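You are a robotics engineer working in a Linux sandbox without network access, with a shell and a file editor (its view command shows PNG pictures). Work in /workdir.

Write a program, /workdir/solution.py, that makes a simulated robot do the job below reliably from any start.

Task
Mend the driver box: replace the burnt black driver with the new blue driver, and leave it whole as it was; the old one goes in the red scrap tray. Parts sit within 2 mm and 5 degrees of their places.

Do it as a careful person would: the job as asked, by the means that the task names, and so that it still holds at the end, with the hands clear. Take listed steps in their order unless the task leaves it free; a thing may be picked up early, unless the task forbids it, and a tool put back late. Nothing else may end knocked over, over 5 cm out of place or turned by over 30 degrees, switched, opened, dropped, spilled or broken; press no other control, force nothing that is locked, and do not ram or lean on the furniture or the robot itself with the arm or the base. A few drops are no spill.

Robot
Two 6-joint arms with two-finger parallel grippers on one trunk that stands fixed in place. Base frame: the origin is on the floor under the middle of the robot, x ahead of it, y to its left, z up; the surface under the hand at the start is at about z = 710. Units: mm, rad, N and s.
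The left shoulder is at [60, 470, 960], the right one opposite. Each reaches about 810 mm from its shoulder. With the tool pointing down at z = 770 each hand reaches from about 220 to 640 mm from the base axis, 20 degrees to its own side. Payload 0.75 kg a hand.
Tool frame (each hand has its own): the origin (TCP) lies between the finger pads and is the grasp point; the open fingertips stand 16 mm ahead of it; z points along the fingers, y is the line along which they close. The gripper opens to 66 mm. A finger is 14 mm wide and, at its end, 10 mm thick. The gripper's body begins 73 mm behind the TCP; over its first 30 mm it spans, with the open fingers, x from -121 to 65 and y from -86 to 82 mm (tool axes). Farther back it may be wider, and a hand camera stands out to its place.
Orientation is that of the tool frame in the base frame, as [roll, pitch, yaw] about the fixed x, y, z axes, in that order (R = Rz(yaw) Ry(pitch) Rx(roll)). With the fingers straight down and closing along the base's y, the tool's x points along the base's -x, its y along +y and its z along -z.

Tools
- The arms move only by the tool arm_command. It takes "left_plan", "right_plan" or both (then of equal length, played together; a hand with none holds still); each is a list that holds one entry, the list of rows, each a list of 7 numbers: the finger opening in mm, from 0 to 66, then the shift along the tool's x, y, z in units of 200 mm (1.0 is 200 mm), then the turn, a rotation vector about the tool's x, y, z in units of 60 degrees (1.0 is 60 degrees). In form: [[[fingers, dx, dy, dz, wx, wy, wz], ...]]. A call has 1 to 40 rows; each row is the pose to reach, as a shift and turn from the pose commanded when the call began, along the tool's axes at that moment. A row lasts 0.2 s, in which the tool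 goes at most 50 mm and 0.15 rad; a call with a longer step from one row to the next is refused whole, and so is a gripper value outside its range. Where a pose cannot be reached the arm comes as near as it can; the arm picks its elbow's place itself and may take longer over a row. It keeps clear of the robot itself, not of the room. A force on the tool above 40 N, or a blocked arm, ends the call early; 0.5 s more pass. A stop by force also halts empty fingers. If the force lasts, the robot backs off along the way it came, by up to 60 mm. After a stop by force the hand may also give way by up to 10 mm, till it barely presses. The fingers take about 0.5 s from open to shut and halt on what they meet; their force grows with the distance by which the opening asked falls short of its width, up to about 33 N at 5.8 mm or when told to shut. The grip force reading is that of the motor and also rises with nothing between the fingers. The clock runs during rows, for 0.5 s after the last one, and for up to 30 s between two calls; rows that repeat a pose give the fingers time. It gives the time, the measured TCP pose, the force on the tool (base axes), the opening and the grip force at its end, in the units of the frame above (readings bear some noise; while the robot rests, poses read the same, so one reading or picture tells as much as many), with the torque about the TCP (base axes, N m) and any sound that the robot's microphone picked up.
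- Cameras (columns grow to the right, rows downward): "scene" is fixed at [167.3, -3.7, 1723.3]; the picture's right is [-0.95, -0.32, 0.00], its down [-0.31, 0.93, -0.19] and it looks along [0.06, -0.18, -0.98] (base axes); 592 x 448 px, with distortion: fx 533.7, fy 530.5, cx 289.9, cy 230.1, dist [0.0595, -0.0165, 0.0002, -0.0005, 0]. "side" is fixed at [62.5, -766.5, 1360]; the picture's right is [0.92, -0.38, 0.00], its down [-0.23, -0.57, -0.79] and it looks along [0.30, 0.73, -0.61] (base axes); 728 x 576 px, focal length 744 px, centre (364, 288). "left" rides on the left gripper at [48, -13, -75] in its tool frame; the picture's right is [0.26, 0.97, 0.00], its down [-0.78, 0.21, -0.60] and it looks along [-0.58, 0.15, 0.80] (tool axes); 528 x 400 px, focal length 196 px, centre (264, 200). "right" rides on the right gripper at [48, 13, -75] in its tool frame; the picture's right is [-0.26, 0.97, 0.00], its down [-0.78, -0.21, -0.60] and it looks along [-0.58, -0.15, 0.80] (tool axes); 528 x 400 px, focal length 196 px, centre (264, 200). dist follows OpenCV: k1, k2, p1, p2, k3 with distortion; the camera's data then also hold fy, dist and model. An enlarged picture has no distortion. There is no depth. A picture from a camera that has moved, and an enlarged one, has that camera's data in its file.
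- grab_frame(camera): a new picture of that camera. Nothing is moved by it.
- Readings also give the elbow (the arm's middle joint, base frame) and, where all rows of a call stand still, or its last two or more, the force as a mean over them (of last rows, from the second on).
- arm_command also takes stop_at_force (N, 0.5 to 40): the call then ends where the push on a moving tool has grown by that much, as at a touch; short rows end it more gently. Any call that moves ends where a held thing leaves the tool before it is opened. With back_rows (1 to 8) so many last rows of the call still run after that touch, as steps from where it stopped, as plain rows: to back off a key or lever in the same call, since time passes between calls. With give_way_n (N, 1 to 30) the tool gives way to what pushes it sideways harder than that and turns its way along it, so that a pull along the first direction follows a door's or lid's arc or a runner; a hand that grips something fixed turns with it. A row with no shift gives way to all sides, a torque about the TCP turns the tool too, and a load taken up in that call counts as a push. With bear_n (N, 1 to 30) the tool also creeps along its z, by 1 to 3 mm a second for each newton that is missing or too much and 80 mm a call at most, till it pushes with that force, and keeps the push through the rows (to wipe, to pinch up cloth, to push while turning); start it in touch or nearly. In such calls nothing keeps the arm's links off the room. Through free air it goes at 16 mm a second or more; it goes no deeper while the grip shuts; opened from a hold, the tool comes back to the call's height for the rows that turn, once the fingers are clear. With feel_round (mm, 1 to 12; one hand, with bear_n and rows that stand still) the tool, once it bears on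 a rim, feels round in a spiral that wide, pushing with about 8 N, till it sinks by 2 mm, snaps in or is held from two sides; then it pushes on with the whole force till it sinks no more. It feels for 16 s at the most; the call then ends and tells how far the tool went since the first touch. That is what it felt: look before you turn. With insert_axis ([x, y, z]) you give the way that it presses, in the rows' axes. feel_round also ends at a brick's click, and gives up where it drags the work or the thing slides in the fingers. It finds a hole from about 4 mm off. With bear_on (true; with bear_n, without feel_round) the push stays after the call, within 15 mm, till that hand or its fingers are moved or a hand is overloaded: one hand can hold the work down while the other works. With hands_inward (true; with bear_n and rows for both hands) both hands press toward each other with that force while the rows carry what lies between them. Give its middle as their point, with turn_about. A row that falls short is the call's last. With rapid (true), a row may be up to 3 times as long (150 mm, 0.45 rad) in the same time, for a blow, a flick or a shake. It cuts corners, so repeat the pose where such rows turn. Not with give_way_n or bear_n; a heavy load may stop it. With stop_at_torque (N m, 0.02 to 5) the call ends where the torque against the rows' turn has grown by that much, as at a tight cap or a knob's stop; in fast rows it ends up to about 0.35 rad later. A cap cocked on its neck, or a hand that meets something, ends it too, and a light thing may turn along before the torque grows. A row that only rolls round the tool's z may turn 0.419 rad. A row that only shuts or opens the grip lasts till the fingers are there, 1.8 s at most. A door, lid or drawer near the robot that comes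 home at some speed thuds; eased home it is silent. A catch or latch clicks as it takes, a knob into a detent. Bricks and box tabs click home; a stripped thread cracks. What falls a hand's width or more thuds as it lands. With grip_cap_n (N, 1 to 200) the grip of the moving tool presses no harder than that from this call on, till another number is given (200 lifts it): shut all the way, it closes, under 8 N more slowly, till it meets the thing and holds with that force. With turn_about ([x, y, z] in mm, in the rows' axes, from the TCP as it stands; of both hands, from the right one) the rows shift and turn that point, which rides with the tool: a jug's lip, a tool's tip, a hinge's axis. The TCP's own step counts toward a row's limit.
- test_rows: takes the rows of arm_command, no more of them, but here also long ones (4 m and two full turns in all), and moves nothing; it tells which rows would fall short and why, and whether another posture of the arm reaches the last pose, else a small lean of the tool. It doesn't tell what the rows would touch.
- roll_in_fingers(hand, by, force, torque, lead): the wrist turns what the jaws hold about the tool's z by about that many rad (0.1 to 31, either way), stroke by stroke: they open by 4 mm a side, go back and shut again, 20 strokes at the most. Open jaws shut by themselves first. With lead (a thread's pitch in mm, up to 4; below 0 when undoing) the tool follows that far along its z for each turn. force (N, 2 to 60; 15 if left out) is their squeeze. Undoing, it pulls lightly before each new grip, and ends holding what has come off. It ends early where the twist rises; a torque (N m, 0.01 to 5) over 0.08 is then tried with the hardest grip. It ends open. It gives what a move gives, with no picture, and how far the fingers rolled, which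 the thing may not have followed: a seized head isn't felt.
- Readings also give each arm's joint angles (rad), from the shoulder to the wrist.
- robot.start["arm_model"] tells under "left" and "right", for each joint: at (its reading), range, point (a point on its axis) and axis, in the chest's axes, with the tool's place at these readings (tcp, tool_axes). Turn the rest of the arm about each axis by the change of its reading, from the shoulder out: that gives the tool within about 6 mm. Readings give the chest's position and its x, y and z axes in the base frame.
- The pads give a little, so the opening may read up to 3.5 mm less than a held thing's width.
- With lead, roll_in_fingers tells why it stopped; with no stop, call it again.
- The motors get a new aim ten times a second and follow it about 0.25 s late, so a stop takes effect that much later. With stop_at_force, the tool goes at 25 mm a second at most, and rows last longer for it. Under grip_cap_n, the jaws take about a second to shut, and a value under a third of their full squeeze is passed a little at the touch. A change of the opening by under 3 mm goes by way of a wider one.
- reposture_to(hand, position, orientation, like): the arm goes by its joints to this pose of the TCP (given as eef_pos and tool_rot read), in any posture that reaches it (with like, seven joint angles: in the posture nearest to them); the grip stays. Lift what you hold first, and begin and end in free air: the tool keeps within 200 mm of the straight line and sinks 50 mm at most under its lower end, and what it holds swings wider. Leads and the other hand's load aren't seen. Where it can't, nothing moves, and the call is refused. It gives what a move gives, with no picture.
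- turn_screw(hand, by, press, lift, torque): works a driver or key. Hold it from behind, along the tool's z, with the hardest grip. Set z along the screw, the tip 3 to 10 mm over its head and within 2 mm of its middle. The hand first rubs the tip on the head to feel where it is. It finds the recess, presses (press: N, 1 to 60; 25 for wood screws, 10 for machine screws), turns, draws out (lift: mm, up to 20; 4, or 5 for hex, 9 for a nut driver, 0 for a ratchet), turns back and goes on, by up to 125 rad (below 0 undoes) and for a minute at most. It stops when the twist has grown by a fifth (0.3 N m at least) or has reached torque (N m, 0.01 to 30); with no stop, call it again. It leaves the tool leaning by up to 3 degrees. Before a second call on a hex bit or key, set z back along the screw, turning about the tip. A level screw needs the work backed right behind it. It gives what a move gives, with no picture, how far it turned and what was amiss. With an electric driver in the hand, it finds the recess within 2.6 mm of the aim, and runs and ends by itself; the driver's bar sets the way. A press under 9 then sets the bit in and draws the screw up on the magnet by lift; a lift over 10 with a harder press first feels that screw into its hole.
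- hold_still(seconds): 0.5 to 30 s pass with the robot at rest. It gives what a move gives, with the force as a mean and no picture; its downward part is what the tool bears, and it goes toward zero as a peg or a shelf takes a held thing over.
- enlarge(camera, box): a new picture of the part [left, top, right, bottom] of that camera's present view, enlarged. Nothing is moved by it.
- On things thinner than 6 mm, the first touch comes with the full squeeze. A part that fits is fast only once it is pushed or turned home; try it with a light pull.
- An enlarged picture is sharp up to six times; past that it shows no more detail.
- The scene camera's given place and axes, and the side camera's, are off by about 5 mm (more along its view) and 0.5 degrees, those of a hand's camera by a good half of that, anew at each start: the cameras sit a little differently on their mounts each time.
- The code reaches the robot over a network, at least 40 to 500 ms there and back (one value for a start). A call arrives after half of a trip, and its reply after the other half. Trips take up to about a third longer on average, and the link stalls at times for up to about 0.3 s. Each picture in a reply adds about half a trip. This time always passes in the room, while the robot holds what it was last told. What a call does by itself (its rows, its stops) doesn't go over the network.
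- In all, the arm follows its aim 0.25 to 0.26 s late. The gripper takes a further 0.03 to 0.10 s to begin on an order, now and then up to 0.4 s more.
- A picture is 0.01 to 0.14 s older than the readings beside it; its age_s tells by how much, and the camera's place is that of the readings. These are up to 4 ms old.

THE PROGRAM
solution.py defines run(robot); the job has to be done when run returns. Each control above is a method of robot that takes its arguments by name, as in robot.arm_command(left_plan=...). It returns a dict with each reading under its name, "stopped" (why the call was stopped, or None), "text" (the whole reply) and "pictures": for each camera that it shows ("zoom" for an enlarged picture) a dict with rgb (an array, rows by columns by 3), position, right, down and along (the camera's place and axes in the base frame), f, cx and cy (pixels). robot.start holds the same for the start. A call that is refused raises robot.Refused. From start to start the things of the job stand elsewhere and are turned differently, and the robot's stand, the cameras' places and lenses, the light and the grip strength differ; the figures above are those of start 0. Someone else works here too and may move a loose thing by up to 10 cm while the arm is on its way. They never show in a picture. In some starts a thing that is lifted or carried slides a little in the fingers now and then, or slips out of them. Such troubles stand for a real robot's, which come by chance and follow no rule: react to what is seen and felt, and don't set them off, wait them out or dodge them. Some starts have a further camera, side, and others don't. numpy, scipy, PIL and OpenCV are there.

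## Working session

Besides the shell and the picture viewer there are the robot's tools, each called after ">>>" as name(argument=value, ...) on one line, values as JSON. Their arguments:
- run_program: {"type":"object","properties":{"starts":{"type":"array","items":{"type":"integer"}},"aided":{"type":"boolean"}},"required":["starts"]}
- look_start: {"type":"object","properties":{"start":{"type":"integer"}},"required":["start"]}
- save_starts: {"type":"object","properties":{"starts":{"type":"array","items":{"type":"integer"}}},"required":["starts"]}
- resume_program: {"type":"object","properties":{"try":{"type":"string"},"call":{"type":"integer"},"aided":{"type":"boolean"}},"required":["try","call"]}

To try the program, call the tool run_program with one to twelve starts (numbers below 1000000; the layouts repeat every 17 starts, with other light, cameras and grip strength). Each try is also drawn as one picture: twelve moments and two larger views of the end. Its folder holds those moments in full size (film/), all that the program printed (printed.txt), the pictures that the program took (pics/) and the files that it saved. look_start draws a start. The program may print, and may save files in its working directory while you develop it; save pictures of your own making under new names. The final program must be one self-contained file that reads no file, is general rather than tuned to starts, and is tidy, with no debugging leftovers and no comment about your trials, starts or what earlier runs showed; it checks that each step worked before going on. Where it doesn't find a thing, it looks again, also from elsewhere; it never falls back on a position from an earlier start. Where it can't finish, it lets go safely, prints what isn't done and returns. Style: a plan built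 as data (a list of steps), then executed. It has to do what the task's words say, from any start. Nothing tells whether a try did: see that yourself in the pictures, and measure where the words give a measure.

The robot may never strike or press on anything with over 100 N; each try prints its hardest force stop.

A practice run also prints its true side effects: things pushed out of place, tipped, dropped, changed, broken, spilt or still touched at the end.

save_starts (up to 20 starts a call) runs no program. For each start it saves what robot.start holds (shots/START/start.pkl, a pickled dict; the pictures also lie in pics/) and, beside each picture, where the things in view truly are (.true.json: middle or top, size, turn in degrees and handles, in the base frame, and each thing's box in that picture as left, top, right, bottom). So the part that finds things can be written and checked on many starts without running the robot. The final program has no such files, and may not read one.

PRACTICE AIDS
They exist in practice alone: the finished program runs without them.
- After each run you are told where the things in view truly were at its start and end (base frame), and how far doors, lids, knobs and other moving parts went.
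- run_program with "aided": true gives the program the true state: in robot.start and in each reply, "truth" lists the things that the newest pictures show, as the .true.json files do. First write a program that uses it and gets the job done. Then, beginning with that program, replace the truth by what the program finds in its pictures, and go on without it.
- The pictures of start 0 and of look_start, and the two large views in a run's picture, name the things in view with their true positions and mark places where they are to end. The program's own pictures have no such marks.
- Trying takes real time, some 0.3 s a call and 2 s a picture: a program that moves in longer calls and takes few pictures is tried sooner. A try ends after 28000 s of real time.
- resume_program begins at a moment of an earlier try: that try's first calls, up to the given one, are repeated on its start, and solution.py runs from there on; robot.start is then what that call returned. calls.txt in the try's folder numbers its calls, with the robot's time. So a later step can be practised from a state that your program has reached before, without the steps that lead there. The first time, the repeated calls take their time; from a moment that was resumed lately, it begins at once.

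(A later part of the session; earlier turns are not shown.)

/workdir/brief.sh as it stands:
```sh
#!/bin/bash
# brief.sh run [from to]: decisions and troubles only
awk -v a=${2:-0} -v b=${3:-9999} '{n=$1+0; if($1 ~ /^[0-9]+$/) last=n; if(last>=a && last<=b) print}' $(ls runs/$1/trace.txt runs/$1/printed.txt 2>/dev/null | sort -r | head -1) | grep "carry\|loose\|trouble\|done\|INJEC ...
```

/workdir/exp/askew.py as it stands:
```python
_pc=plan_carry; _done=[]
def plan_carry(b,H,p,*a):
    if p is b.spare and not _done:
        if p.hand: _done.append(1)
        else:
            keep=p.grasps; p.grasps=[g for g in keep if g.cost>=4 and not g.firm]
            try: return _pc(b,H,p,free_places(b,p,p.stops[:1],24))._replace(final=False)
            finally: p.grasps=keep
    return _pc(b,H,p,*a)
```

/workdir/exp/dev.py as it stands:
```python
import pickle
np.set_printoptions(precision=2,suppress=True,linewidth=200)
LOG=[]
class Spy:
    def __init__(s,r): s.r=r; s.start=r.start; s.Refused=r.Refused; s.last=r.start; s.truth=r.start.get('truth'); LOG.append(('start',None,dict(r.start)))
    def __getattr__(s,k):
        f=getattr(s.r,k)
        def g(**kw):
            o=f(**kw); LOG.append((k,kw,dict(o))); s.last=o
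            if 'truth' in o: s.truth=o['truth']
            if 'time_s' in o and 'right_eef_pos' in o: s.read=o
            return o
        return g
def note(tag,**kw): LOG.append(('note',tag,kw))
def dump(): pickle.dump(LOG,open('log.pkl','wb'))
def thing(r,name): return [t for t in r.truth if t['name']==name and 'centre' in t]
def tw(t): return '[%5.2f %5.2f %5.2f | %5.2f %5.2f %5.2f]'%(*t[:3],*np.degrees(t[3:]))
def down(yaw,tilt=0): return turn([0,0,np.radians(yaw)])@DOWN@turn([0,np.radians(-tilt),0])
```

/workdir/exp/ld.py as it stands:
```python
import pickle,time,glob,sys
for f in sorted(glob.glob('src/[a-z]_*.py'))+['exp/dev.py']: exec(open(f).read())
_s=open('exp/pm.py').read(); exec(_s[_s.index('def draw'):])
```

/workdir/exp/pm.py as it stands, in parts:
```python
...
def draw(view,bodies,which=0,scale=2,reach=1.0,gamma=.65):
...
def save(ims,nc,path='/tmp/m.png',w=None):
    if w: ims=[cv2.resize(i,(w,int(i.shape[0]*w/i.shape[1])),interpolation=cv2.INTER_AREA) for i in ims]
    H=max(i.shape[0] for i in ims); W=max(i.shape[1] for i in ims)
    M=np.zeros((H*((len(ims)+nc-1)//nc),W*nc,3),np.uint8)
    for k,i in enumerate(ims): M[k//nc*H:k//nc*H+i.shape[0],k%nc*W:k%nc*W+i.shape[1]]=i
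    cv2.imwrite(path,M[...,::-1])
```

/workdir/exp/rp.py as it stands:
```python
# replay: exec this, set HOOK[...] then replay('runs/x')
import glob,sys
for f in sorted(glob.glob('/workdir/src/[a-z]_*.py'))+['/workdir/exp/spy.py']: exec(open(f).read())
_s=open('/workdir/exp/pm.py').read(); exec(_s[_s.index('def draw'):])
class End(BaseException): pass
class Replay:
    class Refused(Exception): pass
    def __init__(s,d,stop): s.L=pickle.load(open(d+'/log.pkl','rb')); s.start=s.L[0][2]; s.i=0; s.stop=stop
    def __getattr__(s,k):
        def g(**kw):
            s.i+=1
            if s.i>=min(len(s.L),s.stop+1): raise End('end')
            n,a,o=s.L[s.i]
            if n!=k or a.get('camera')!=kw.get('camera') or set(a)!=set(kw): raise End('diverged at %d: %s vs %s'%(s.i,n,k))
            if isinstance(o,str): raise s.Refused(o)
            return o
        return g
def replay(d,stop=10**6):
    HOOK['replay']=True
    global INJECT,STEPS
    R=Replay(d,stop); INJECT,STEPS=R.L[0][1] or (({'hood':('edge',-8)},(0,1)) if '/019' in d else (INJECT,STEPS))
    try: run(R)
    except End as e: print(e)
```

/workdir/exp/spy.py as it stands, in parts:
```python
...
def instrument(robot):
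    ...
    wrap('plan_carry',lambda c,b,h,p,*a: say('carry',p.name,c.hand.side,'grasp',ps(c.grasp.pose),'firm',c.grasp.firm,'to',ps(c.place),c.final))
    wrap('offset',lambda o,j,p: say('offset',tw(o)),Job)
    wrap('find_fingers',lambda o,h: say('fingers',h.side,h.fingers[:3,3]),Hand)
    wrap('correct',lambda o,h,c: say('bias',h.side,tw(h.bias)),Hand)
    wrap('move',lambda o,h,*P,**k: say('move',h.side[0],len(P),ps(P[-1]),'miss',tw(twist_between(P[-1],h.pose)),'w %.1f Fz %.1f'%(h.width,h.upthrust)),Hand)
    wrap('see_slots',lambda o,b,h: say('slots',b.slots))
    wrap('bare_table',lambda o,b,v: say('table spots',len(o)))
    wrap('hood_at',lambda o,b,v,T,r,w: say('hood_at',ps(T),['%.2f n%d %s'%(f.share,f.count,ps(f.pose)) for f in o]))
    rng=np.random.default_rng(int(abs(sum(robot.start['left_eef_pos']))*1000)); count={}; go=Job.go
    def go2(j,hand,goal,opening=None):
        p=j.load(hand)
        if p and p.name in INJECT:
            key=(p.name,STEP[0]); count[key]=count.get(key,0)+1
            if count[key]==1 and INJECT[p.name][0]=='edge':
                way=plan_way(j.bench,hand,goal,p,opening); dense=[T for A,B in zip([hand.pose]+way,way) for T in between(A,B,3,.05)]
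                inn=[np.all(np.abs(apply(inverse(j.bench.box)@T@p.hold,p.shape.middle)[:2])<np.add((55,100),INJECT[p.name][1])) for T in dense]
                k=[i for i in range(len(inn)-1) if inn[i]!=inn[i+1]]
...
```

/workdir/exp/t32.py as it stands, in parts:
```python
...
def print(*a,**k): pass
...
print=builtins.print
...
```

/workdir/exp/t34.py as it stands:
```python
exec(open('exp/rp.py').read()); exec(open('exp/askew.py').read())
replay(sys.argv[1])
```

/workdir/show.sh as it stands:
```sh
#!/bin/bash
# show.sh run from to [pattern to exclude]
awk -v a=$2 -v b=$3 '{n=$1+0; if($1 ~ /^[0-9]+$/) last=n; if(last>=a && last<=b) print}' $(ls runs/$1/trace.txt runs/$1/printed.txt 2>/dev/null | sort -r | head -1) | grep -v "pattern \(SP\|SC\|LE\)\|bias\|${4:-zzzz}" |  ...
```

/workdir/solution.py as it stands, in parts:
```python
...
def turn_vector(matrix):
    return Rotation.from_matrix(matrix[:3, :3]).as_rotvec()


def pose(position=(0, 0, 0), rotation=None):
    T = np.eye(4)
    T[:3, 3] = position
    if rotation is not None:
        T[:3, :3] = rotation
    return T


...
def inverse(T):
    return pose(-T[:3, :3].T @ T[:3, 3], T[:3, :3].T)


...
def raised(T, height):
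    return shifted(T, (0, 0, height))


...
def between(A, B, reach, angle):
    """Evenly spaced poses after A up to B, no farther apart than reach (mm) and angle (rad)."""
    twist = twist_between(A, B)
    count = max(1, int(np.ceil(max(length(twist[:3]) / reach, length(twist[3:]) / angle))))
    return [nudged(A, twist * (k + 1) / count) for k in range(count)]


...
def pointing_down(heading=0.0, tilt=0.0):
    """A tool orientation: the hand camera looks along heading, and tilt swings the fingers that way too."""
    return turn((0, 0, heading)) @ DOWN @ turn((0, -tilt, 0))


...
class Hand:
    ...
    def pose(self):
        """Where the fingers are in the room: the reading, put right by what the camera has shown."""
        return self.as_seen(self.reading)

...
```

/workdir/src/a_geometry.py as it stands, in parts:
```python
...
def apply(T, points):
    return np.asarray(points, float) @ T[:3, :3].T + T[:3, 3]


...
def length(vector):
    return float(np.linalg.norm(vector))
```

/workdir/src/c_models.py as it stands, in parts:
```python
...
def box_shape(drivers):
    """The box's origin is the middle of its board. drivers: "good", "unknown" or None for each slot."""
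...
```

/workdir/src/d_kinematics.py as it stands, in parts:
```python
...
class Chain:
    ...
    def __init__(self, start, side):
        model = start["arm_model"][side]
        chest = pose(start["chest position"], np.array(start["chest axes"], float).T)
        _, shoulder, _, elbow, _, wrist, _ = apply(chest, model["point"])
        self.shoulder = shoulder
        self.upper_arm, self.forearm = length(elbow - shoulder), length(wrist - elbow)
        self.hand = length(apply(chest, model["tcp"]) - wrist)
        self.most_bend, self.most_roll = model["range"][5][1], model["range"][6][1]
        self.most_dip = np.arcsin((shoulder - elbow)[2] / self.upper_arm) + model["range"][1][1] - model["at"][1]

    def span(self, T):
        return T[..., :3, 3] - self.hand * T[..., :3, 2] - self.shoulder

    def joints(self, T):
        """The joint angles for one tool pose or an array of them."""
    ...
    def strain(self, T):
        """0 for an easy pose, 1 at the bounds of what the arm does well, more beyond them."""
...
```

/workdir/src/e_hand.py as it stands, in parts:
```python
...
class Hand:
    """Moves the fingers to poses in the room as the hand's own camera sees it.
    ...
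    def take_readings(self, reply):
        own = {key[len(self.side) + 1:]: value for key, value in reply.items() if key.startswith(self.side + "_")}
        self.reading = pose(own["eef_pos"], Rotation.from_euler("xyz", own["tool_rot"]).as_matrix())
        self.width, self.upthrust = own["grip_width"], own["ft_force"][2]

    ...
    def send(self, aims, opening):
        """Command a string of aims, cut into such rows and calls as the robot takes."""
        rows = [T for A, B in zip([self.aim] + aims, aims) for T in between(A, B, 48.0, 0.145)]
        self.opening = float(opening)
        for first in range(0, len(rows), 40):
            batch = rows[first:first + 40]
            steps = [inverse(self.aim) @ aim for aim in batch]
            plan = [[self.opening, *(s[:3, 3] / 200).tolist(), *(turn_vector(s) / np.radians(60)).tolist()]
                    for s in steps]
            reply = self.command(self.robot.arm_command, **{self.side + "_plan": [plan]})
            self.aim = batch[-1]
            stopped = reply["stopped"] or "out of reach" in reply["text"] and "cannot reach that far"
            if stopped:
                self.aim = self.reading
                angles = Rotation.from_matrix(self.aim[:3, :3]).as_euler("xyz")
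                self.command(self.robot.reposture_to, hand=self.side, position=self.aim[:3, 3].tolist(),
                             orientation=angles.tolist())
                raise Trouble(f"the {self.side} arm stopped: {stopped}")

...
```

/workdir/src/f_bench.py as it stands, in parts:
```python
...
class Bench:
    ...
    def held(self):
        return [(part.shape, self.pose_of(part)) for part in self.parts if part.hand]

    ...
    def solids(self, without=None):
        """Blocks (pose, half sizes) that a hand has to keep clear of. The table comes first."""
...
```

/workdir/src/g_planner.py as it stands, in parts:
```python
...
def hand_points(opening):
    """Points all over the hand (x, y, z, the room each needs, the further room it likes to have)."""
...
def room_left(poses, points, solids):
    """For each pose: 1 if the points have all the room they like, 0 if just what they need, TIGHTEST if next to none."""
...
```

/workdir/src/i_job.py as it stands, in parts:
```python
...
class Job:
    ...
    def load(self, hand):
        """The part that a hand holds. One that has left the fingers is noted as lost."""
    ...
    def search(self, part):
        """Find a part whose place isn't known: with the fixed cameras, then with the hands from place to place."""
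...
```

```bash
cd /workdir && ./brief.sh 024_start119 55 190 hold | head -60; ./brief.sh 024_start115 55 190 hold | head -20
```

```text
56 113.9 carry burnt driver right grasp (5 0 31 y180 t160) firm True to (235 -265 714 y0 t0) True
64 125.9 loose burnt driver right True (236 -264 714 y0 t0) [([252.0, -259.0, 726.0], 1.0, 0)]
done: put the burnt driver in the scrap tray
64 125.9 carry new driver left grasp (3 -1 31 y163 t170) firm False to (358 77 710 y60 t0) False
67 136.6 loose new driver left True (273 127 714 y72 t0) [([299.0, 138.0, 726.0], 72.0, 0)]
67 136.6 carry new driver left grasp (1 0 30 y107 t180) firm False to (323 112 710 y60 t0) False
69 141.3 loose new driver left True (275 131 714 y72 t0) [([299.0, 138.0, 726.0], 72.0, 0)]
71 143.5 loose new driver left True (276 132 714 y73 t0) [([299.0, 138.0, 726.0], 72.0, 0)]
76 149.9 hold True [-0.6 0.7 -0.0 | -1.3 1.3 17.2]
76 149.9 carry new driver left grasp (1 -1 31 y90 t178) firm False to (358 112 710 y90 t0) False
78 155.4 hold True [-0.6 0.7 -0.0 | -1.4 1.5 17.1]
84 163.1 loose new driver left True (358 112 710 y90 t0) [([382.0, 118.0, 722.0], 89.0, 0)]
84 163.1 carry new driver left grasp (-1 0 31 y-0 t170) firm True to (288 -82 755 y-0 t0) True
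86 168.4 loose new driver left True (363 108 710 y90 t0) [([382.0, 118.0, 722.0], 89.0, 0)]
88 170.5 loose new driver left True (363 108 710 y90 t0) [([382.0, 118.0, 722.0], 89.0, 0)]
93 177.0 hold True [-0.5 -0.3 0.5 | -0.4 0.3 0.4]
93 177.0 carry new driver left grasp (-1 0 31 y-0 t170) firm True to (288 -82 755 y-0 t0) True
95 182.7 hold True [-0.7 -0.6 0.1 | -0.6 0.0 0.5]
98 186.1 hold True [-1.0 -0.3 1.1 | -0.8 1.1 -0.2]
100 188.0 hold True [-1.3 -0.4 1.0 | -0.8 2.6 -0.1]
trouble: the left arm stopped: cannot reach that far
110 210.8 carry new driver left grasp (-1 -0 30 y-0 t167) firm True to (289 -81 755 y-0 t0) True
113 224.6 hold True [-1.5 -0.5 0.2 | -0.3 1.0 0.1]
115 226.3 hold True [-1.5 -0.7 0.1 | -0.7 0.7 0.4]
117 228.5 hold True [-1.1 -0.5 0.6 | -0.6 0.7 0.1]
120 231.5 hold True [-1.4 -0.5 0.7 | -0.7 1.3 -0.1]
123 234.6 hold True [-1.2 -0.4 1.3 | -0.7 1.4 -0.3]
126 237.5 hold True [-0.9 -0.4 0.9 | -0.6 0.6 -0.2]
trouble: the left arm stopped: cannot reach that far
137 262.5 carry new driver left grasp (-0 0 30 y0 t169) firm True to (289 -81 755 y-0 t0) True
140 276.6 hold True [0.3 -1.5 2.4 | -6.2 0.0 0.8]
142 278.4 hold True [0.2 -0.7 5.6 | -5.9 3.1 -2.3]
trouble: the left arm stopped: cannot reach that far
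151 298.1 carry new driver left grasp (-2 -2 25 y1 t166) firm True to (359 78 710 y180 t0) False
154 312.9 hold True [0.1 -1.5 4.1 | -7.0 2.4 -0.4]
160 320.3 loose new driver left True (355 74 710 y-180 t0) [([373.0, 73.0, 722.0], 180.0, 0)]
160 320.3 carry new driver left grasp (-1 0 31 y-0 t170) firm True to (289 -81 755 y-0 t0) True
162 323.2 loose new driver left True (354 76 710 y-180 t0) [([373.0, 73.0, 722.0], 180.0, 0)]
164 325.1 loose new driver left True (355 76 710 y-180 t0) [([373.0, 73.0, 722.0], 180.0, 0)]
169 331.9 hold True [0.8 -0.4 1.6 | -0.8 0.4 0.8]
169 331.9 carry new driver left grasp (-2 0 30 y-1 t170) firm True to (289 -81 755 y-0 t0) True
171 339.2 hold True [0.2 -0.8 0.5 | -1.1 0.4 0.5]
173 341.3 hold True [0.6 -0.5 1.5 | -0.9 -0.1 0.2]
175 343.5 hold True [0.1 -0.4 2.3 | -1.2 2.1 -0.3]
[176] ['heard: snap'] None
done: plug the new driver in
180 354.0 carry hood right grasp (0 0 34 y-90 t180) firm True to (289 -62 752 y-0 t0) True
183 366.7 loose hood right True (398 -238 710 y-1 t0) [([413.0, -241.0, 727.0], 0.0, 0)]
183 366.7 carry hood right grasp (0 0 34 y-90 t180) firm True to (289 -62 752 y-0 t0) True
185 370.0 loose hood right True (401 -300 710 y-1 t0) [([416.0, -294.0, 727.0], 0.0, 0)]
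185 370.0 carry hood right grasp (0 0 34 y-90 t180) firm True to (289 -62 752 y-0 t0) True
187 373.5 loose hood right True (401 -300 710 y-1 t0) [([416.0, -294.0, 727.0], 0.0, 0)]
189 375.8 loose hood right True (401 -300 710 y-1 t0) [([416.0, -294.0, 727.0], 0.0, 0)]
59 125.5 loose burnt driver right True (411 -301 714 y-0 t0) [([412.0, -306.0, 726.0], 0.0, 0)]
done: put the burnt driver in the scrap tray
59 125.5 carry new driver left grasp (6 -2 31 y-17 t150) firm False to (349 -35 710 y180 t0) False
62 140.0 loose new driver left True (553 28 710 y167 t0) [([555.0, 23.0, 722.0], 167.0, 0)]
64 142.2 loose new driver left True (553 28 710 y167 t0) [([555.0, 23.0, 722.0], 167.0, 0)]
75 158.0 hold True [-6.2 1.6 -0.0 | -0.1 2.3 -18.1]
75 158.0 carry new driver left grasp (12 0 31 y1 t152) firm False to (349 -35 710 y150 t0) False
77 163.8 hold True [-6.3 1.6 -0.0 | -0.1 2.8 -17.7]
83 172.4 loose new driver left True (350 -38 710 y150 t0) [([349.0, -44.0, 722.0], 150.0, 0)]
83 172.4 carry new driver right grasp (1 0 30 y180 t180) firm True to (454 -124 755 y-0 t0) True
86 185.9 loose new driver right True (351 -36 710 y150 t0) [([349.0, -44.0, 722.0], 150.0, 0)]
88 188.2 loose new driver right True (351 -36 710 y150 t0) [([349.0, -44.0, 722.0], 150.0, 0)]
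97 201.5 hold True [-0.5 -0.1 2.6 | -0.1 -0.6 0.1]
97 201.5 carry new driver right grasp (2 0 28 y180 t179) firm True to (454 -124 755 y-0 t0) True
99 208.3 hold True [-0.3 -0.2 1.6 | -0.3 -1.9 -0.0]
101 210.8 hold True [-0.4 -0.1 1.8 | -0.3 -2.0 -0.0]
103 213.4 hold True [-0.5 -0.0 2.0 | -0.2 -1.6 0.0]
[104] ['heard: snap'] None
done: plug the new driver in
108 224.3 carry hood right grasp (0 0 34 y-90 t180) firm True to (454 -105 752 y-0 t0) True
```

```bash
cd /workdir && ./show.sh 024_start119 93 103 ; cat > exp/t35.py <<'EOF'
exec(open('exp/rp.py').read())
L=pickle.load(open('runs/024_start119/log.pkl','rb'))
H=Hand(type('R',(),{'start':L[0][2]})(),'left'); print(L[0][2]['arm_model']['left']['range'], H.chain.most_dip)
for i,(k,a,o) in enumerate(L):
    if 'out of reach' in o['text'] and i: 
        print(i,[l for l in o['text'].splitlines() if 'reach' in l], o['left_joint angles'], len(a['left_plan'][0]))
        H.take_readings(o); print(H.joints, H.chain.strain(H.reading), length(H.chain.span(H.reading)), H.chain.upper_arm+H.chain.forearm, o['left_eef_pos'])
EOF
python exp/t35.py
```

```text
   93 177.0 driver fits ['0.72+0.90 n224 (362 111 749 y91 t0)']
   93 177.0 hold True [-0.5 -0.3 0.5 | -0.4 0.3 0.4]
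   93 177.0 carry new driver left grasp (-1 0 31 y-0 t170) firm True to (288 -82 755 y-0 t0) True
   94 182.7 move l 11 (287 -82 826 y-1 t170) miss [2.7 0.2 0.5 | -0.2 -0.7 0.5] w 11.9 Fz 1.8
   95 182.7 driver fits ['0.57+0.87 n131 (291 -80 795 y0 t1)']
   95 182.7 hold True [-0.7 -0.6 0.1 | -0.6 0.0 0.5]
   95 182.7 box fit 0.39 258 [-3.8 1.0 0.4 | -0.2 0.6 -0.0]
   96 182.7 pattern BOX_PATTERN [('0.33..]
   96 182.7 box fit 0.13 83 [-3.0 -5.3 1.0 | 3.3 -2.2 0.2]
   96 182.7 box fit 0.21 93 [-14.7 -3.6 -4.7 | -0.3 -0.5 11.4]
   96 182.7 box fit 0.43 105 [9.4 -2.1 -0.4 | 0.4 0.6 -0.1]
   96 182.7 box fit 0.81 303 [-3.7 -8.1 -0.3 | 0.3 0.9 0.0]
   96 182.7 offset [6.1 10.6 40.6 | -0.8 -1.9 0.5]
   97 186.1 move l 1 (288 -82 801 y-1 t170) miss [-1.4 2.2 -1.5 | 0.9 0.4 -0.1] w 11.9 Fz -0.1
   98 186.1 driver fits ['0.57+0.73 n109 (286 -77 770 y-1 t2)']
   98 186.1 hold True [-1.0 -0.3 1.1 | -0.8 1.1 -0.2]
   98 186.1 box fit 0.81 529 [-0.3 0.0 0.4 | 0.1 -0.1 -0.2]
   98 186.1 offset [-1.2 5.1 14.7 | 0.6 1.5 -0.6]
   99 188.0 move l 1 (287 -82 789 y-0 t169) miss [1.3 -1.6 2.7 | -0.3 -0.1 0.2] w 11.9 Fz 0.5
  100 188.0 driver fits ['0.60+0.74 n117 (289 -82 762 y0 t1)']
  100 188.0 hold True [-1.3 -0.4 1.0 | -0.8 2.6 -0.1]
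  100 188.0 box fit 0.80 447 [0.4 0.0 -0.5 | -0.1 0.0 0.1]
  100 188.0 offset [0.9 0.4 7.4 | -0.4 1.3 0.2]
  101 192.1 push -8 miss [0.7 -3.2 4.8 | -0.5 -0.4 -0.2] w 11.9 Fz 21.3
trouble: the left arm stopped: cannot reach that far
[[-3.05433, 3.05433], [-1.81514, 1.22173], [0.0, 0.0], [0.03491, 3.10669], [-3.05433, 3.05433], [-1.8326, 2.19911], [-3.05433, 3.05433]] -0.1530057774963609
102 ["left hand out of reach, approached as far as the arm can: row 5 (row 5: the arm would meet the robot's body; short by 4.0 mm and 0.0 rad)"] [1.199, 1.068, 0.0, 0.726, -0.171, 1.309, -1.81] 8
[-1.2  -0.3   0.53  0.17  1.31  1.81] 0.8684492855179607 585.0156225192411 605.8562596723071 [305.9, -69.9, 788.8]
129 ["left hand out of reach, approached as far as the arm can: row 2 (row 2: the arm would meet the robot's body; short by 5.0 mm and 0.0 rad)"] [1.192, 1.079, 0.0, 0.719, -0.127, 1.318, -1.829] 9
[-1.19 -0.3   0.52  0.13  1.32  1.83] 0.8759959879618402 585.4080510463228 605.8562596723071 [301.5, -69.6, 783.7]
143 ['left hand out of reach, approached as far as the arm can: row 3 (row 3: joint 2 at its end (1 is at the shoulder); short by 4.0 mm and 0.017 rad)'] [1.203, 1.241, 0.0, 0.37, -0.171, 1.581, -1.854] 6
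[-1.2  -0.14  0.18  0.17  1.58  1.85] 1.2220242813365303 603.4015223018067 605.8562596723071 [305.2, -70.9, 792.3]
```

```bash
cd /workdir && cat > exp/t36.py <<'EOF'
exec(open('exp/rp.py').read())
ims=[]
def h(n,o,b,v,T,*a,**k):
    if n in (134,): ims.append(v.rgb); ims.append(draw(v,[(box_shape(b.slots),T)]+b.held()))
HOOK['fit_box']=h
def print(*a,**k): pass
replay('runs/024_start117',135) if not exec(open('exp/askew.py').read()) else 0
save(ims,2)
EOF
python exp/t36.py; sed -n '/^def draw/,$p' exp/pm.py; ./show.sh 024_start117 132 135
```

```text
def draw(view,bodies,which=0,scale=2,reach=1.0,gamma=.65):
    im=cv2.resize((255*(np.clip(view.rgb,0,255)/255)**gamma).astype(np.uint8),None,fx=scale,fy=scale,interpolation=cv2.INTER_CUBIC)
    for k,(shape,T) in enumerate(bodies):
        if which is not None and k!=which: continue
        e=visible_edges(shape,T,view,[b for j,b in enumerate(bodies) if j!=k])
        if not len(e.index): continue
        m=match_edges(shape,T,e,reach); err,dep=edge_errors(apply(T,shape.points[m.index]),m)
        good=set(m.index[np.abs(err)<np.maximum(.9,.25*view.focal[0]/dep)])
        for i,u in zip(e.index,view.project(apply(T,shape.points[e.index]))[0]):
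            cv2.circle(im,tuple(np.round((u*scale-.5)*8).astype(int)),9,(0,255,255) if i in good else (255,0,255),-1,cv2.LINE_AA,3)
    return im
def save(ims,nc,path='/tmp/m.png',w=None):
    if w: ims=[cv2.resize(i,(w,int(i.shape[0]*w/i.shape[1])),interpolation=cv2.INTER_AREA) for i in ims]
    H=max(i.shape[0] for i in ims); W=max(i.shape[1] for i in ims)
    M=np.zeros((H*((len(ims)+nc-1)//nc),W*nc,3),np.uint8)
    for k,i in enumerate(ims): M[k//nc*H:k//nc*H+i.shape[0],k%nc*W:k%nc*W+i.shape[1]]=i
    cv2.imwrite(path,M[...,::-1])
  132 262.4 hood fit 0.74 440 [0.1 2.4 1.0 | 0.2 0.1 0.1]
  132 262.4 hood fit 0.74 439 [0.1 -2.6 0.6 | -8.4 0.1 0.1]
  132 262.4 hood fit 0.74 440 [0.1 2.4 1.0 | 0.2 0.1 0.1]
  132 262.4 hood fit 0.74 440 [0.1 7.5 0.6 | 8.8 0.2 -0.0]
  132 262.4 hood fit 0.31 171 [-0.4 -0.5 -4.3 | 1.1 -1.4 -1.4]
  132 262.4 hood fit 0.74 441 [0.2 2.4 7.0 | 0.2 0.1 0.1]
  132 262.4 hood fit 0.26 150 [-4.2 1.8 0.9 | 0.4 6.3 0.3]
  132 262.4 hold True [0.1 2.4 1.0 | 0.2 0.1 0.1]
  132 262.4 carry hood right grasp (-0 -2 33 y-90 t180) firm True to (353 -53 752 y-1 t0) True
  133 272.4 move r 11 (352 -55 830 y-91 t180) miss [-0.8 -7.6 -5.5 | -0.9 0.5 -0.5] w 47.3 Fz 0.2
  134 272.4 hood fit 0.97 505 [-0.1 -0.1 0.1 | -0.1 -0.0 -0.1]
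  134 272.4 hold True [0.0 2.3 1.1 | 0.1 0.1 -0.0]
  134 272.4 box fit 0.00 0 [-0.0 -0.3 -0.0 | -0.0 -0.0 0.0]
trouble: the box is not where it was
  135 279.5 move r 23 (300 -340 1020 y-130 t155) miss [1.3 1.4 10.8 | 0.6 -1.9 0.6] w 47.3 Fz 1.1
```

View /tmp/m.png

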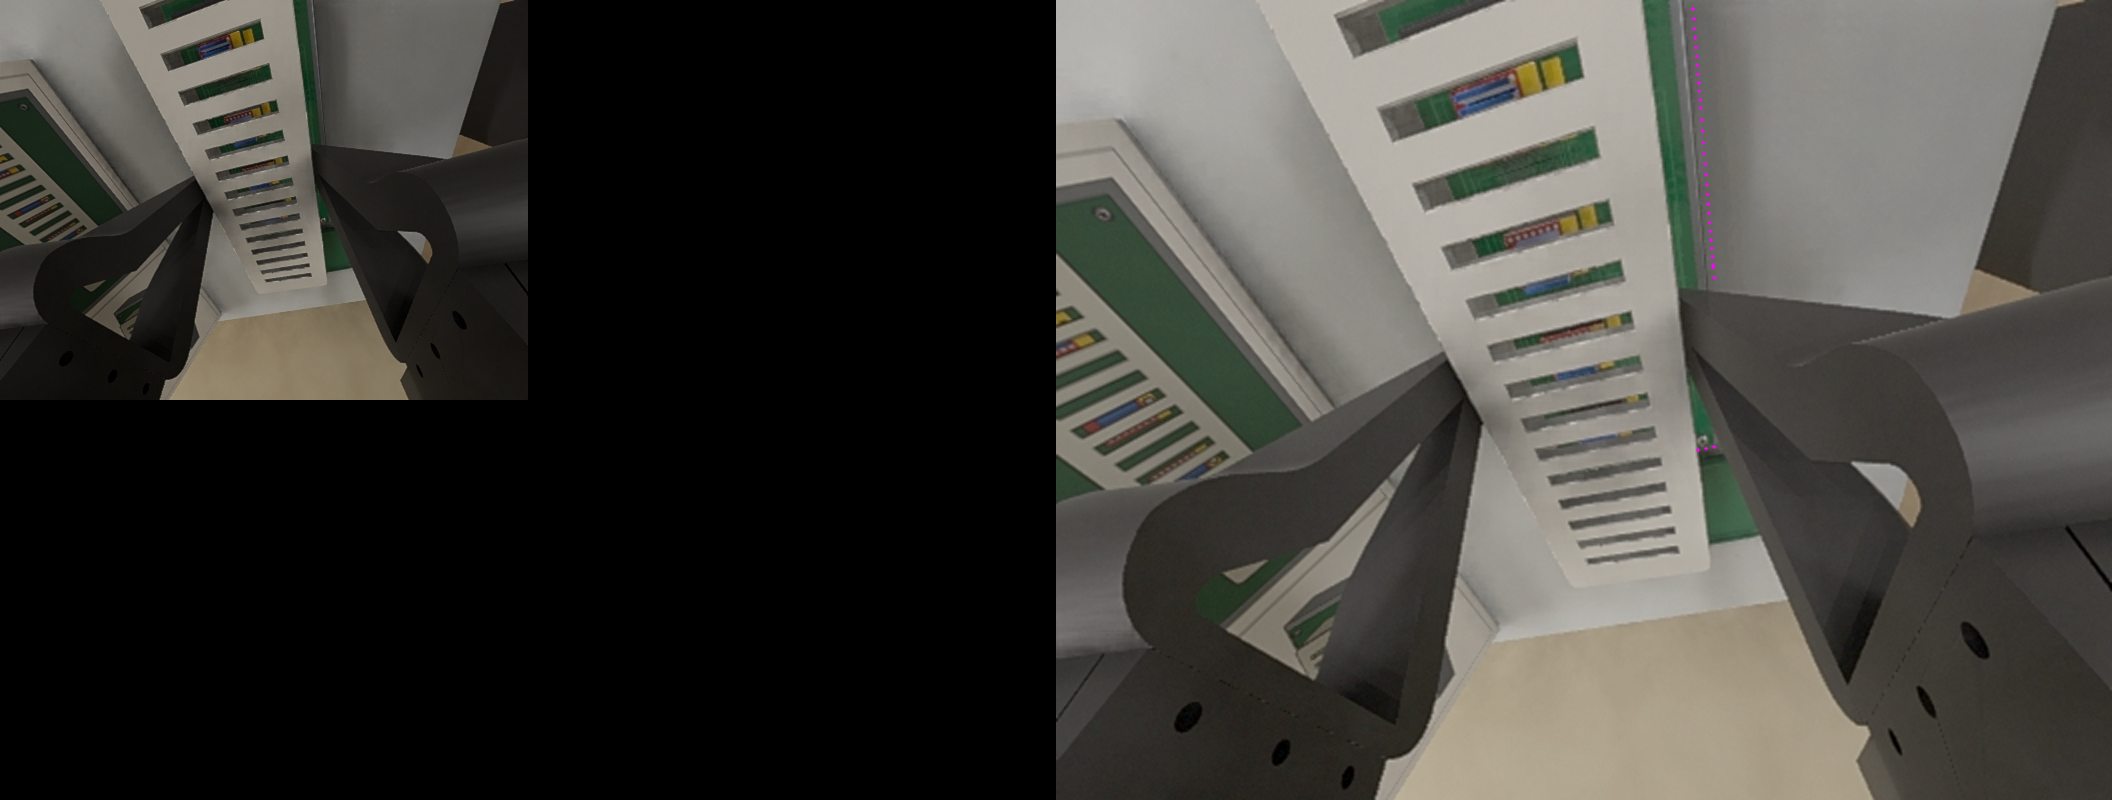

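```bash
cd /workdir && cat > exp/e_body.py <<'EOF'
import pickle
def run(robot):
    h=Hand(robot,'left'); out=[]
    for x,y,head,tilt in product((230,270,305,355,430),(-130,-80,-20,60,160),(-135,-90,-45,0,45,90),(-20,0,15,35)):
        T=pose((x,y,880),pointing_down(np.radians(head),np.radians(tilt)))
        if h.chain.strain(raised(T,-100))>1.15: continue
        way=between(h.aim,raised(T,40),200,.8)[-6:]; n=len(way)
        way+=[raised(T,-d) for d in range(0,181,10)]
        plan=[[66.0,*(s[:3,3]/200).tolist(),*(turn_vector(s)/np.radians(60)).tolist()] for s in [inverse(h.aim)@W for W in way]]
        try: r=robot.test_rows(left_plan=[plan])['text']
        except robot.Refused as e: r='REF '+str(e)
        out.append((x,y,head,tilt,n,r))
    pickle.dump((out,dict(robot.start)),open('body.pkl','wb')); print(len(out))
EOF
cat src/[a-e]_*.py exp/e_body.py > solution.py
```

```text
(no output)
```

>>> run_program(starts=[119], aided=true)

```text
start 119: the program ran to its end; ended at 21 s after 386 calls; force stops 0; side effects: none; picture: runs/025_start119/film.png
truly, at the start (base frame, mm): blue driver middle [305.0, -3.0, 768.0], turned -90.0 degrees; blue driver middle [305.0, -41.0, 768.0], turned -90.0 degrees; blue driver middle [299.0, 138.0, 726.0], turned -18.0 degrees; blue driver middle [305.0, -117.0, 768.0], turned -90.0 degrees; white slotted hood middle [305.0, -60.0, 770.0], turned -90.0 degrees; burnt black driver middle [305.0, -79.0, 768.0], turned -90.0 degrees; red scrap tray top [255.0, -260.0, 714.0], turned -90.0 degrees; leaflet middle [590.0, -185.0, 843.0], turned -75.0 degrees; red scrap tray middle [255.0, -260.0, 722.0], turned -90.0 degrees; stepper driver box middle [305.0, -60.0, 736.0], turned -90.0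 degrees; green spares tray middle [267.0, 122.0, 714.0], turned -114.0 degrees
truly, at the end (base frame, mm): blue driver middle [305.0, -3.0, 768.0], turned -90.0 degrees; blue driver middle [305.0, -41.0, 768.0], turned -90.0 degrees; blue driver middle [299.0, 138.0, 726.0], turned -18.0 degrees; blue driver middle [305.0, -117.0, 768.0], turned -90.0 degrees; white slotted hood middle [305.0, -60.0, 770.0], turned -90.0 degrees; burnt black driver middle [305.0, -79.0, 768.0], turned -90.0 degrees; red scrap tray top [255.0, -260.0, 714.0], turned -90.0 degrees; leaflet middle [590.0, -185.0, 843.0], turned -75.0 degrees; red scrap tray middle [255.0, -260.0, 722.0], turned -90.0 degrees; stepper driver box middle [305.0, -60.0, 736.0], turned -90.0 degrees; green spares tray middle [267.0, 122.0, 714.0], turned -114.0 degrees
386
```

```bash
cd /workdir && cat > exp/t37.py <<'EOF'
exec(open('exp/ld.py').read()); import re
out,st=pickle.load(open('runs/025_start119/body.pkl','rb'))
print(out[0][-1][:900]); print(out[40][-1][:900]); print(sum('REF' in o[-1] for o in out), sum('body' in o[-1] for o in out))
EOF
python exp/t37.py
```

```text
left hand would fall short: row 22 (row 22: joint 2 at its end (1 is at the shoulder); short by 11.0 mm and 0.0 rad; no clear posture reaches the last pose from here; it does with the tool turned by [-0.244, 0.017, 0.105] rad about the base axes)
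every row is in reach
0 93
```

```bash
cd /workdir && cat > exp/t37.py <<'EOF'
exec(open('exp/ld.py').read()); import re
out,st=pickle.load(open('runs/025_start119/body.pkl','rb'))
h=Hand(type('R',(),{'start':st})(),'left'); B=Bench(); plat=B.solids()[1:]
rows=[]
for x,y,head,tilt,n,r in out:
    m=re.search(r'\(row (\d+): ([^;]*);',r)
    if m and 'body' in m.group(2):
        z=880-10*(int(m.group(1))-n-1); T=pose((x,y,z),pointing_down(np.radians(head),np.radians(tilt)))
        q=h.chain.joints(T); el=h.chain.shoulder+h.chain.upper_arm*np.array([np.cos(q[0])*np.cos(q[1]),np.sin(q[0])*np.cos(q[1]),-np.sin(q[1])])
        P=apply(T,hand_points(66)[:,:3]); gap=np.hypot(np.maximum(P[:,0]-180,0),np.maximum(P[:,2]-830,0)).min()
        rows.append((x,y,head,tilt,z,h.chain.strain(T),room_left([T],hand_points(24),plat)[0],gap,*el,*(T[:3,3]-h.chain.hand*T[:3,2])))
for r in rows:
    if r[5]<1.05 and r[6]>0: print('x%d y%d head%d tilt%d z%d strain %.2f room %.2f gap %.0f elbow %.0f %.0f %.0f wrist %.0f %.0f %.0f'%r)
print(len(rows))
EOF
python exp/t37.py
```

```text
x230 y-80 head-90 tilt0 z800 strain 0.71 room 0.43 gap 0 elbow 144 198 1072 wrist 230 -80 1000
x230 y-80 head90 tilt0 z800 strain 0.92 room 0.43 gap 0 elbow 144 198 1072 wrist 230 -80 1000
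x230 y-20 head-90 tilt0 z800 strain 0.00 room 0.43 gap 0 elbow 142 233 1135 wrist 230 -20 1000
x230 y-20 head90 tilt-20 z810 strain 0.34 room 0.20 gap 0 elbow 140 271 1178 wrist 230 48 998
x230 y-20 head90 tilt0 z800 strain 0.84 room 0.43 gap 0 elbow 142 233 1135 wrist 230 -20 1000
x230 y60 head-90 tilt-20 z810 strain 0.00 room 0.20 gap 0 elbow 142 239 1143 wrist 230 -8 998
x230 y60 head-90 tilt0 z800 strain 0.00 room 0.43 gap 0 elbow 140 278 1185 wrist 230 60 1000
x230 y60 head90 tilt-20 z810 strain 0.55 room 0.20 gap 0 elbow 137 316 1213 wrist 230 128 998
x230 y60 head90 tilt0 z800 strain 0.70 room 0.43 gap 0 elbow 140 278 1185 wrist 230 60 1000
x230 y160 head-90 tilt-20 z810 strain 0.00 room 0.20 gap 0 elbow 139 295 1198 wrist 230 92 998
x230 y160 head-90 tilt0 z800 strain 0.00 room 0.43 gap 0 elbow 134 335 1224 wrist 230 160 1000
x230 y160 head-90 tilt15 z810 strain 0.59 room 0.48 gap 0 elbow 128 366 1239 wrist 230 212 1003
x230 y160 head90 tilt-20 z810 strain 0.78 room 0.20 gap 0 elbow 129 372 1241 wrist 230 228 998
x230 y160 head90 tilt0 z800 strain 0.44 room 0.43 gap 0 elbow 134 335 1224 wrist 230 160 1000
x230 y160 head90 tilt15 z810 strain 0.77 room 0.48 gap 0 elbow 137 307 1207 wrist 230 108 1003
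93
```

```bash
cd /workdir && cat >> exp/t37.py <<'EOF'
print()
for x,y,head,tilt,n,r in out:
    if x in(270,305,355) and y==-80 and head in(0,-45):
        m=re.search(r'\(row (\d+): ([^;]*);',r); T=pose((x,y,770),pointing_down(np.radians(head),np.radians(tilt)))
        print(x,y,head,tilt,m and (880-10*(int(m.group(1))-n-1),m.group(2)),'%.2f'%h.chain.strain(T))
L=pickle.load(open('runs/024_start119/log.pkl','rb'))
for i in 100,101,102:
    o=L[i][2]; print(i,L[i][0],{k:o[k] for k in o if k.split('_')[-1] in('pos','rot','elbow')}); 
    if 'left_plan' in L[i][1]: print(np.round(np.array(L[i][1]['left_plan'][0])[:,1:]*(200,200,200,60,60,60),1))
EOF
python exp/t37.py | tail -45
```

```text
x230 y160 head-90 tilt15 z810 strain 0.59 room 0.48 gap 0 elbow 128 366 1239 wrist 230 212 1003
x230 y160 head90 tilt-20 z810 strain 0.78 room 0.20 gap 0 elbow 129 372 1241 wrist 230 228 998
x230 y160 head90 tilt0 z800 strain 0.44 room 0.43 gap 0 elbow 134 335 1224 wrist 230 160 1000
x230 y160 head90 tilt15 z810 strain 0.77 room 0.48 gap 0 elbow 137 307 1207 wrist 230 108 1003
93

270 -80 -45 0 (890, 'the arm is stretched') 0.94
270 -80 -45 15 None 0.04
270 -80 -45 35 (770, "the arm would meet the robot's body") 0.67
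270 -80 0 0 (890, 'the arm is stretched') 0.94
270 -80 0 15 None 0.62
270 -80 0 35 (790, "the arm would meet the robot's body") 0.36
305 -80 -45 15 None 0.27
305 -80 -45 35 None 0.70
305 -80 0 15 None 0.83
305 -80 0 35 None 0.50
355 -80 -45 15 None 0.67
355 -80 -45 35 None 0.68
355 -80 0 35 (710, 'joint 2 at its end (1 is at the shoulder)') 0.76
100 enlarge {}
101 arm_command {'left_eef_pos': [306.2, -70.1, 789.2], 'left_tool_rot': [-3.136, -0.169, 0.091], 'left_elbow': [165.2, 199.7, 1053.3], 'right_eef_pos': [318.9, -333.5, 1022.5], 'right_tool_rot': [3.098, 0.47, -2.248], 'right_elbow': [-12.7, -490.4, 1255.8]}
[[ -0.4  -0.8   2.1   0.2   0.    0. ]
 [ -0.9  -1.6   4.3   0.4   0.    0. ]
 [ -1.3  -2.5   6.4   0.6   0.1   0.1]
 [ -1.8  -3.3   8.6   0.8   0.1   0.1]
 [ -2.2  -4.1  10.7   1.    0.1   0.1]
 [ -2.6  -4.9  12.9   1.3   0.1   0.1]
 [ -3.1  -5.8  15.    1.5   0.2   0.1]
 [ -3.5  -6.6  17.2   1.7   0.2   0.2]
 [ -4.   -7.4  19.3   1.9   0.2   0.2]
 [ -4.4  -8.2  21.5   2.1   0.2   0.2]
 [ -4.8  -9.1  23.6   2.3   0.3   0.2]
 [ -5.3  -9.9  25.7   2.5   0.3   0.2]
 [ -5.7 -10.7  27.9   2.7   0.3   0.3]
 [ -6.2 -11.5  30.    2.9   0.3   0.3]
 [ -6.2 -11.5  30.    2.9   0.3   0.3]]
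102 arm_command {'left_eef_pos': [305.9, -69.9, 788.8], 'left_tool_rot': [-3.134, -0.169, 0.091], 'left_elbow': [165.2, 199.7, 1053.3], 'right_eef_pos': [318.9, -333.5, 1022.5], 'right_tool_rot': [3.098, 0.47, -2.248], 'right_elbow': [-12.7, -490.4, 1255.8]}
[[-0.6 -0.7  2.   0.2 -0.1  0. ]
 [-1.2 -1.3  4.   0.4 -0.2  0.1]
 [-1.7 -2.   6.1  0.7 -0.2  0.1]
 [-2.3 -2.6  8.1  0.9 -0.3  0.1]
 [-2.9 -3.3 10.1  1.1 -0.4  0.2]
 [-3.5 -3.9 12.1  1.3 -0.5  0.2]
 [-4.  -4.6 14.2  1.5 -0.6  0.2]
 [-4.  -4.6 14.2  1.5 -0.6  0.2]]
```

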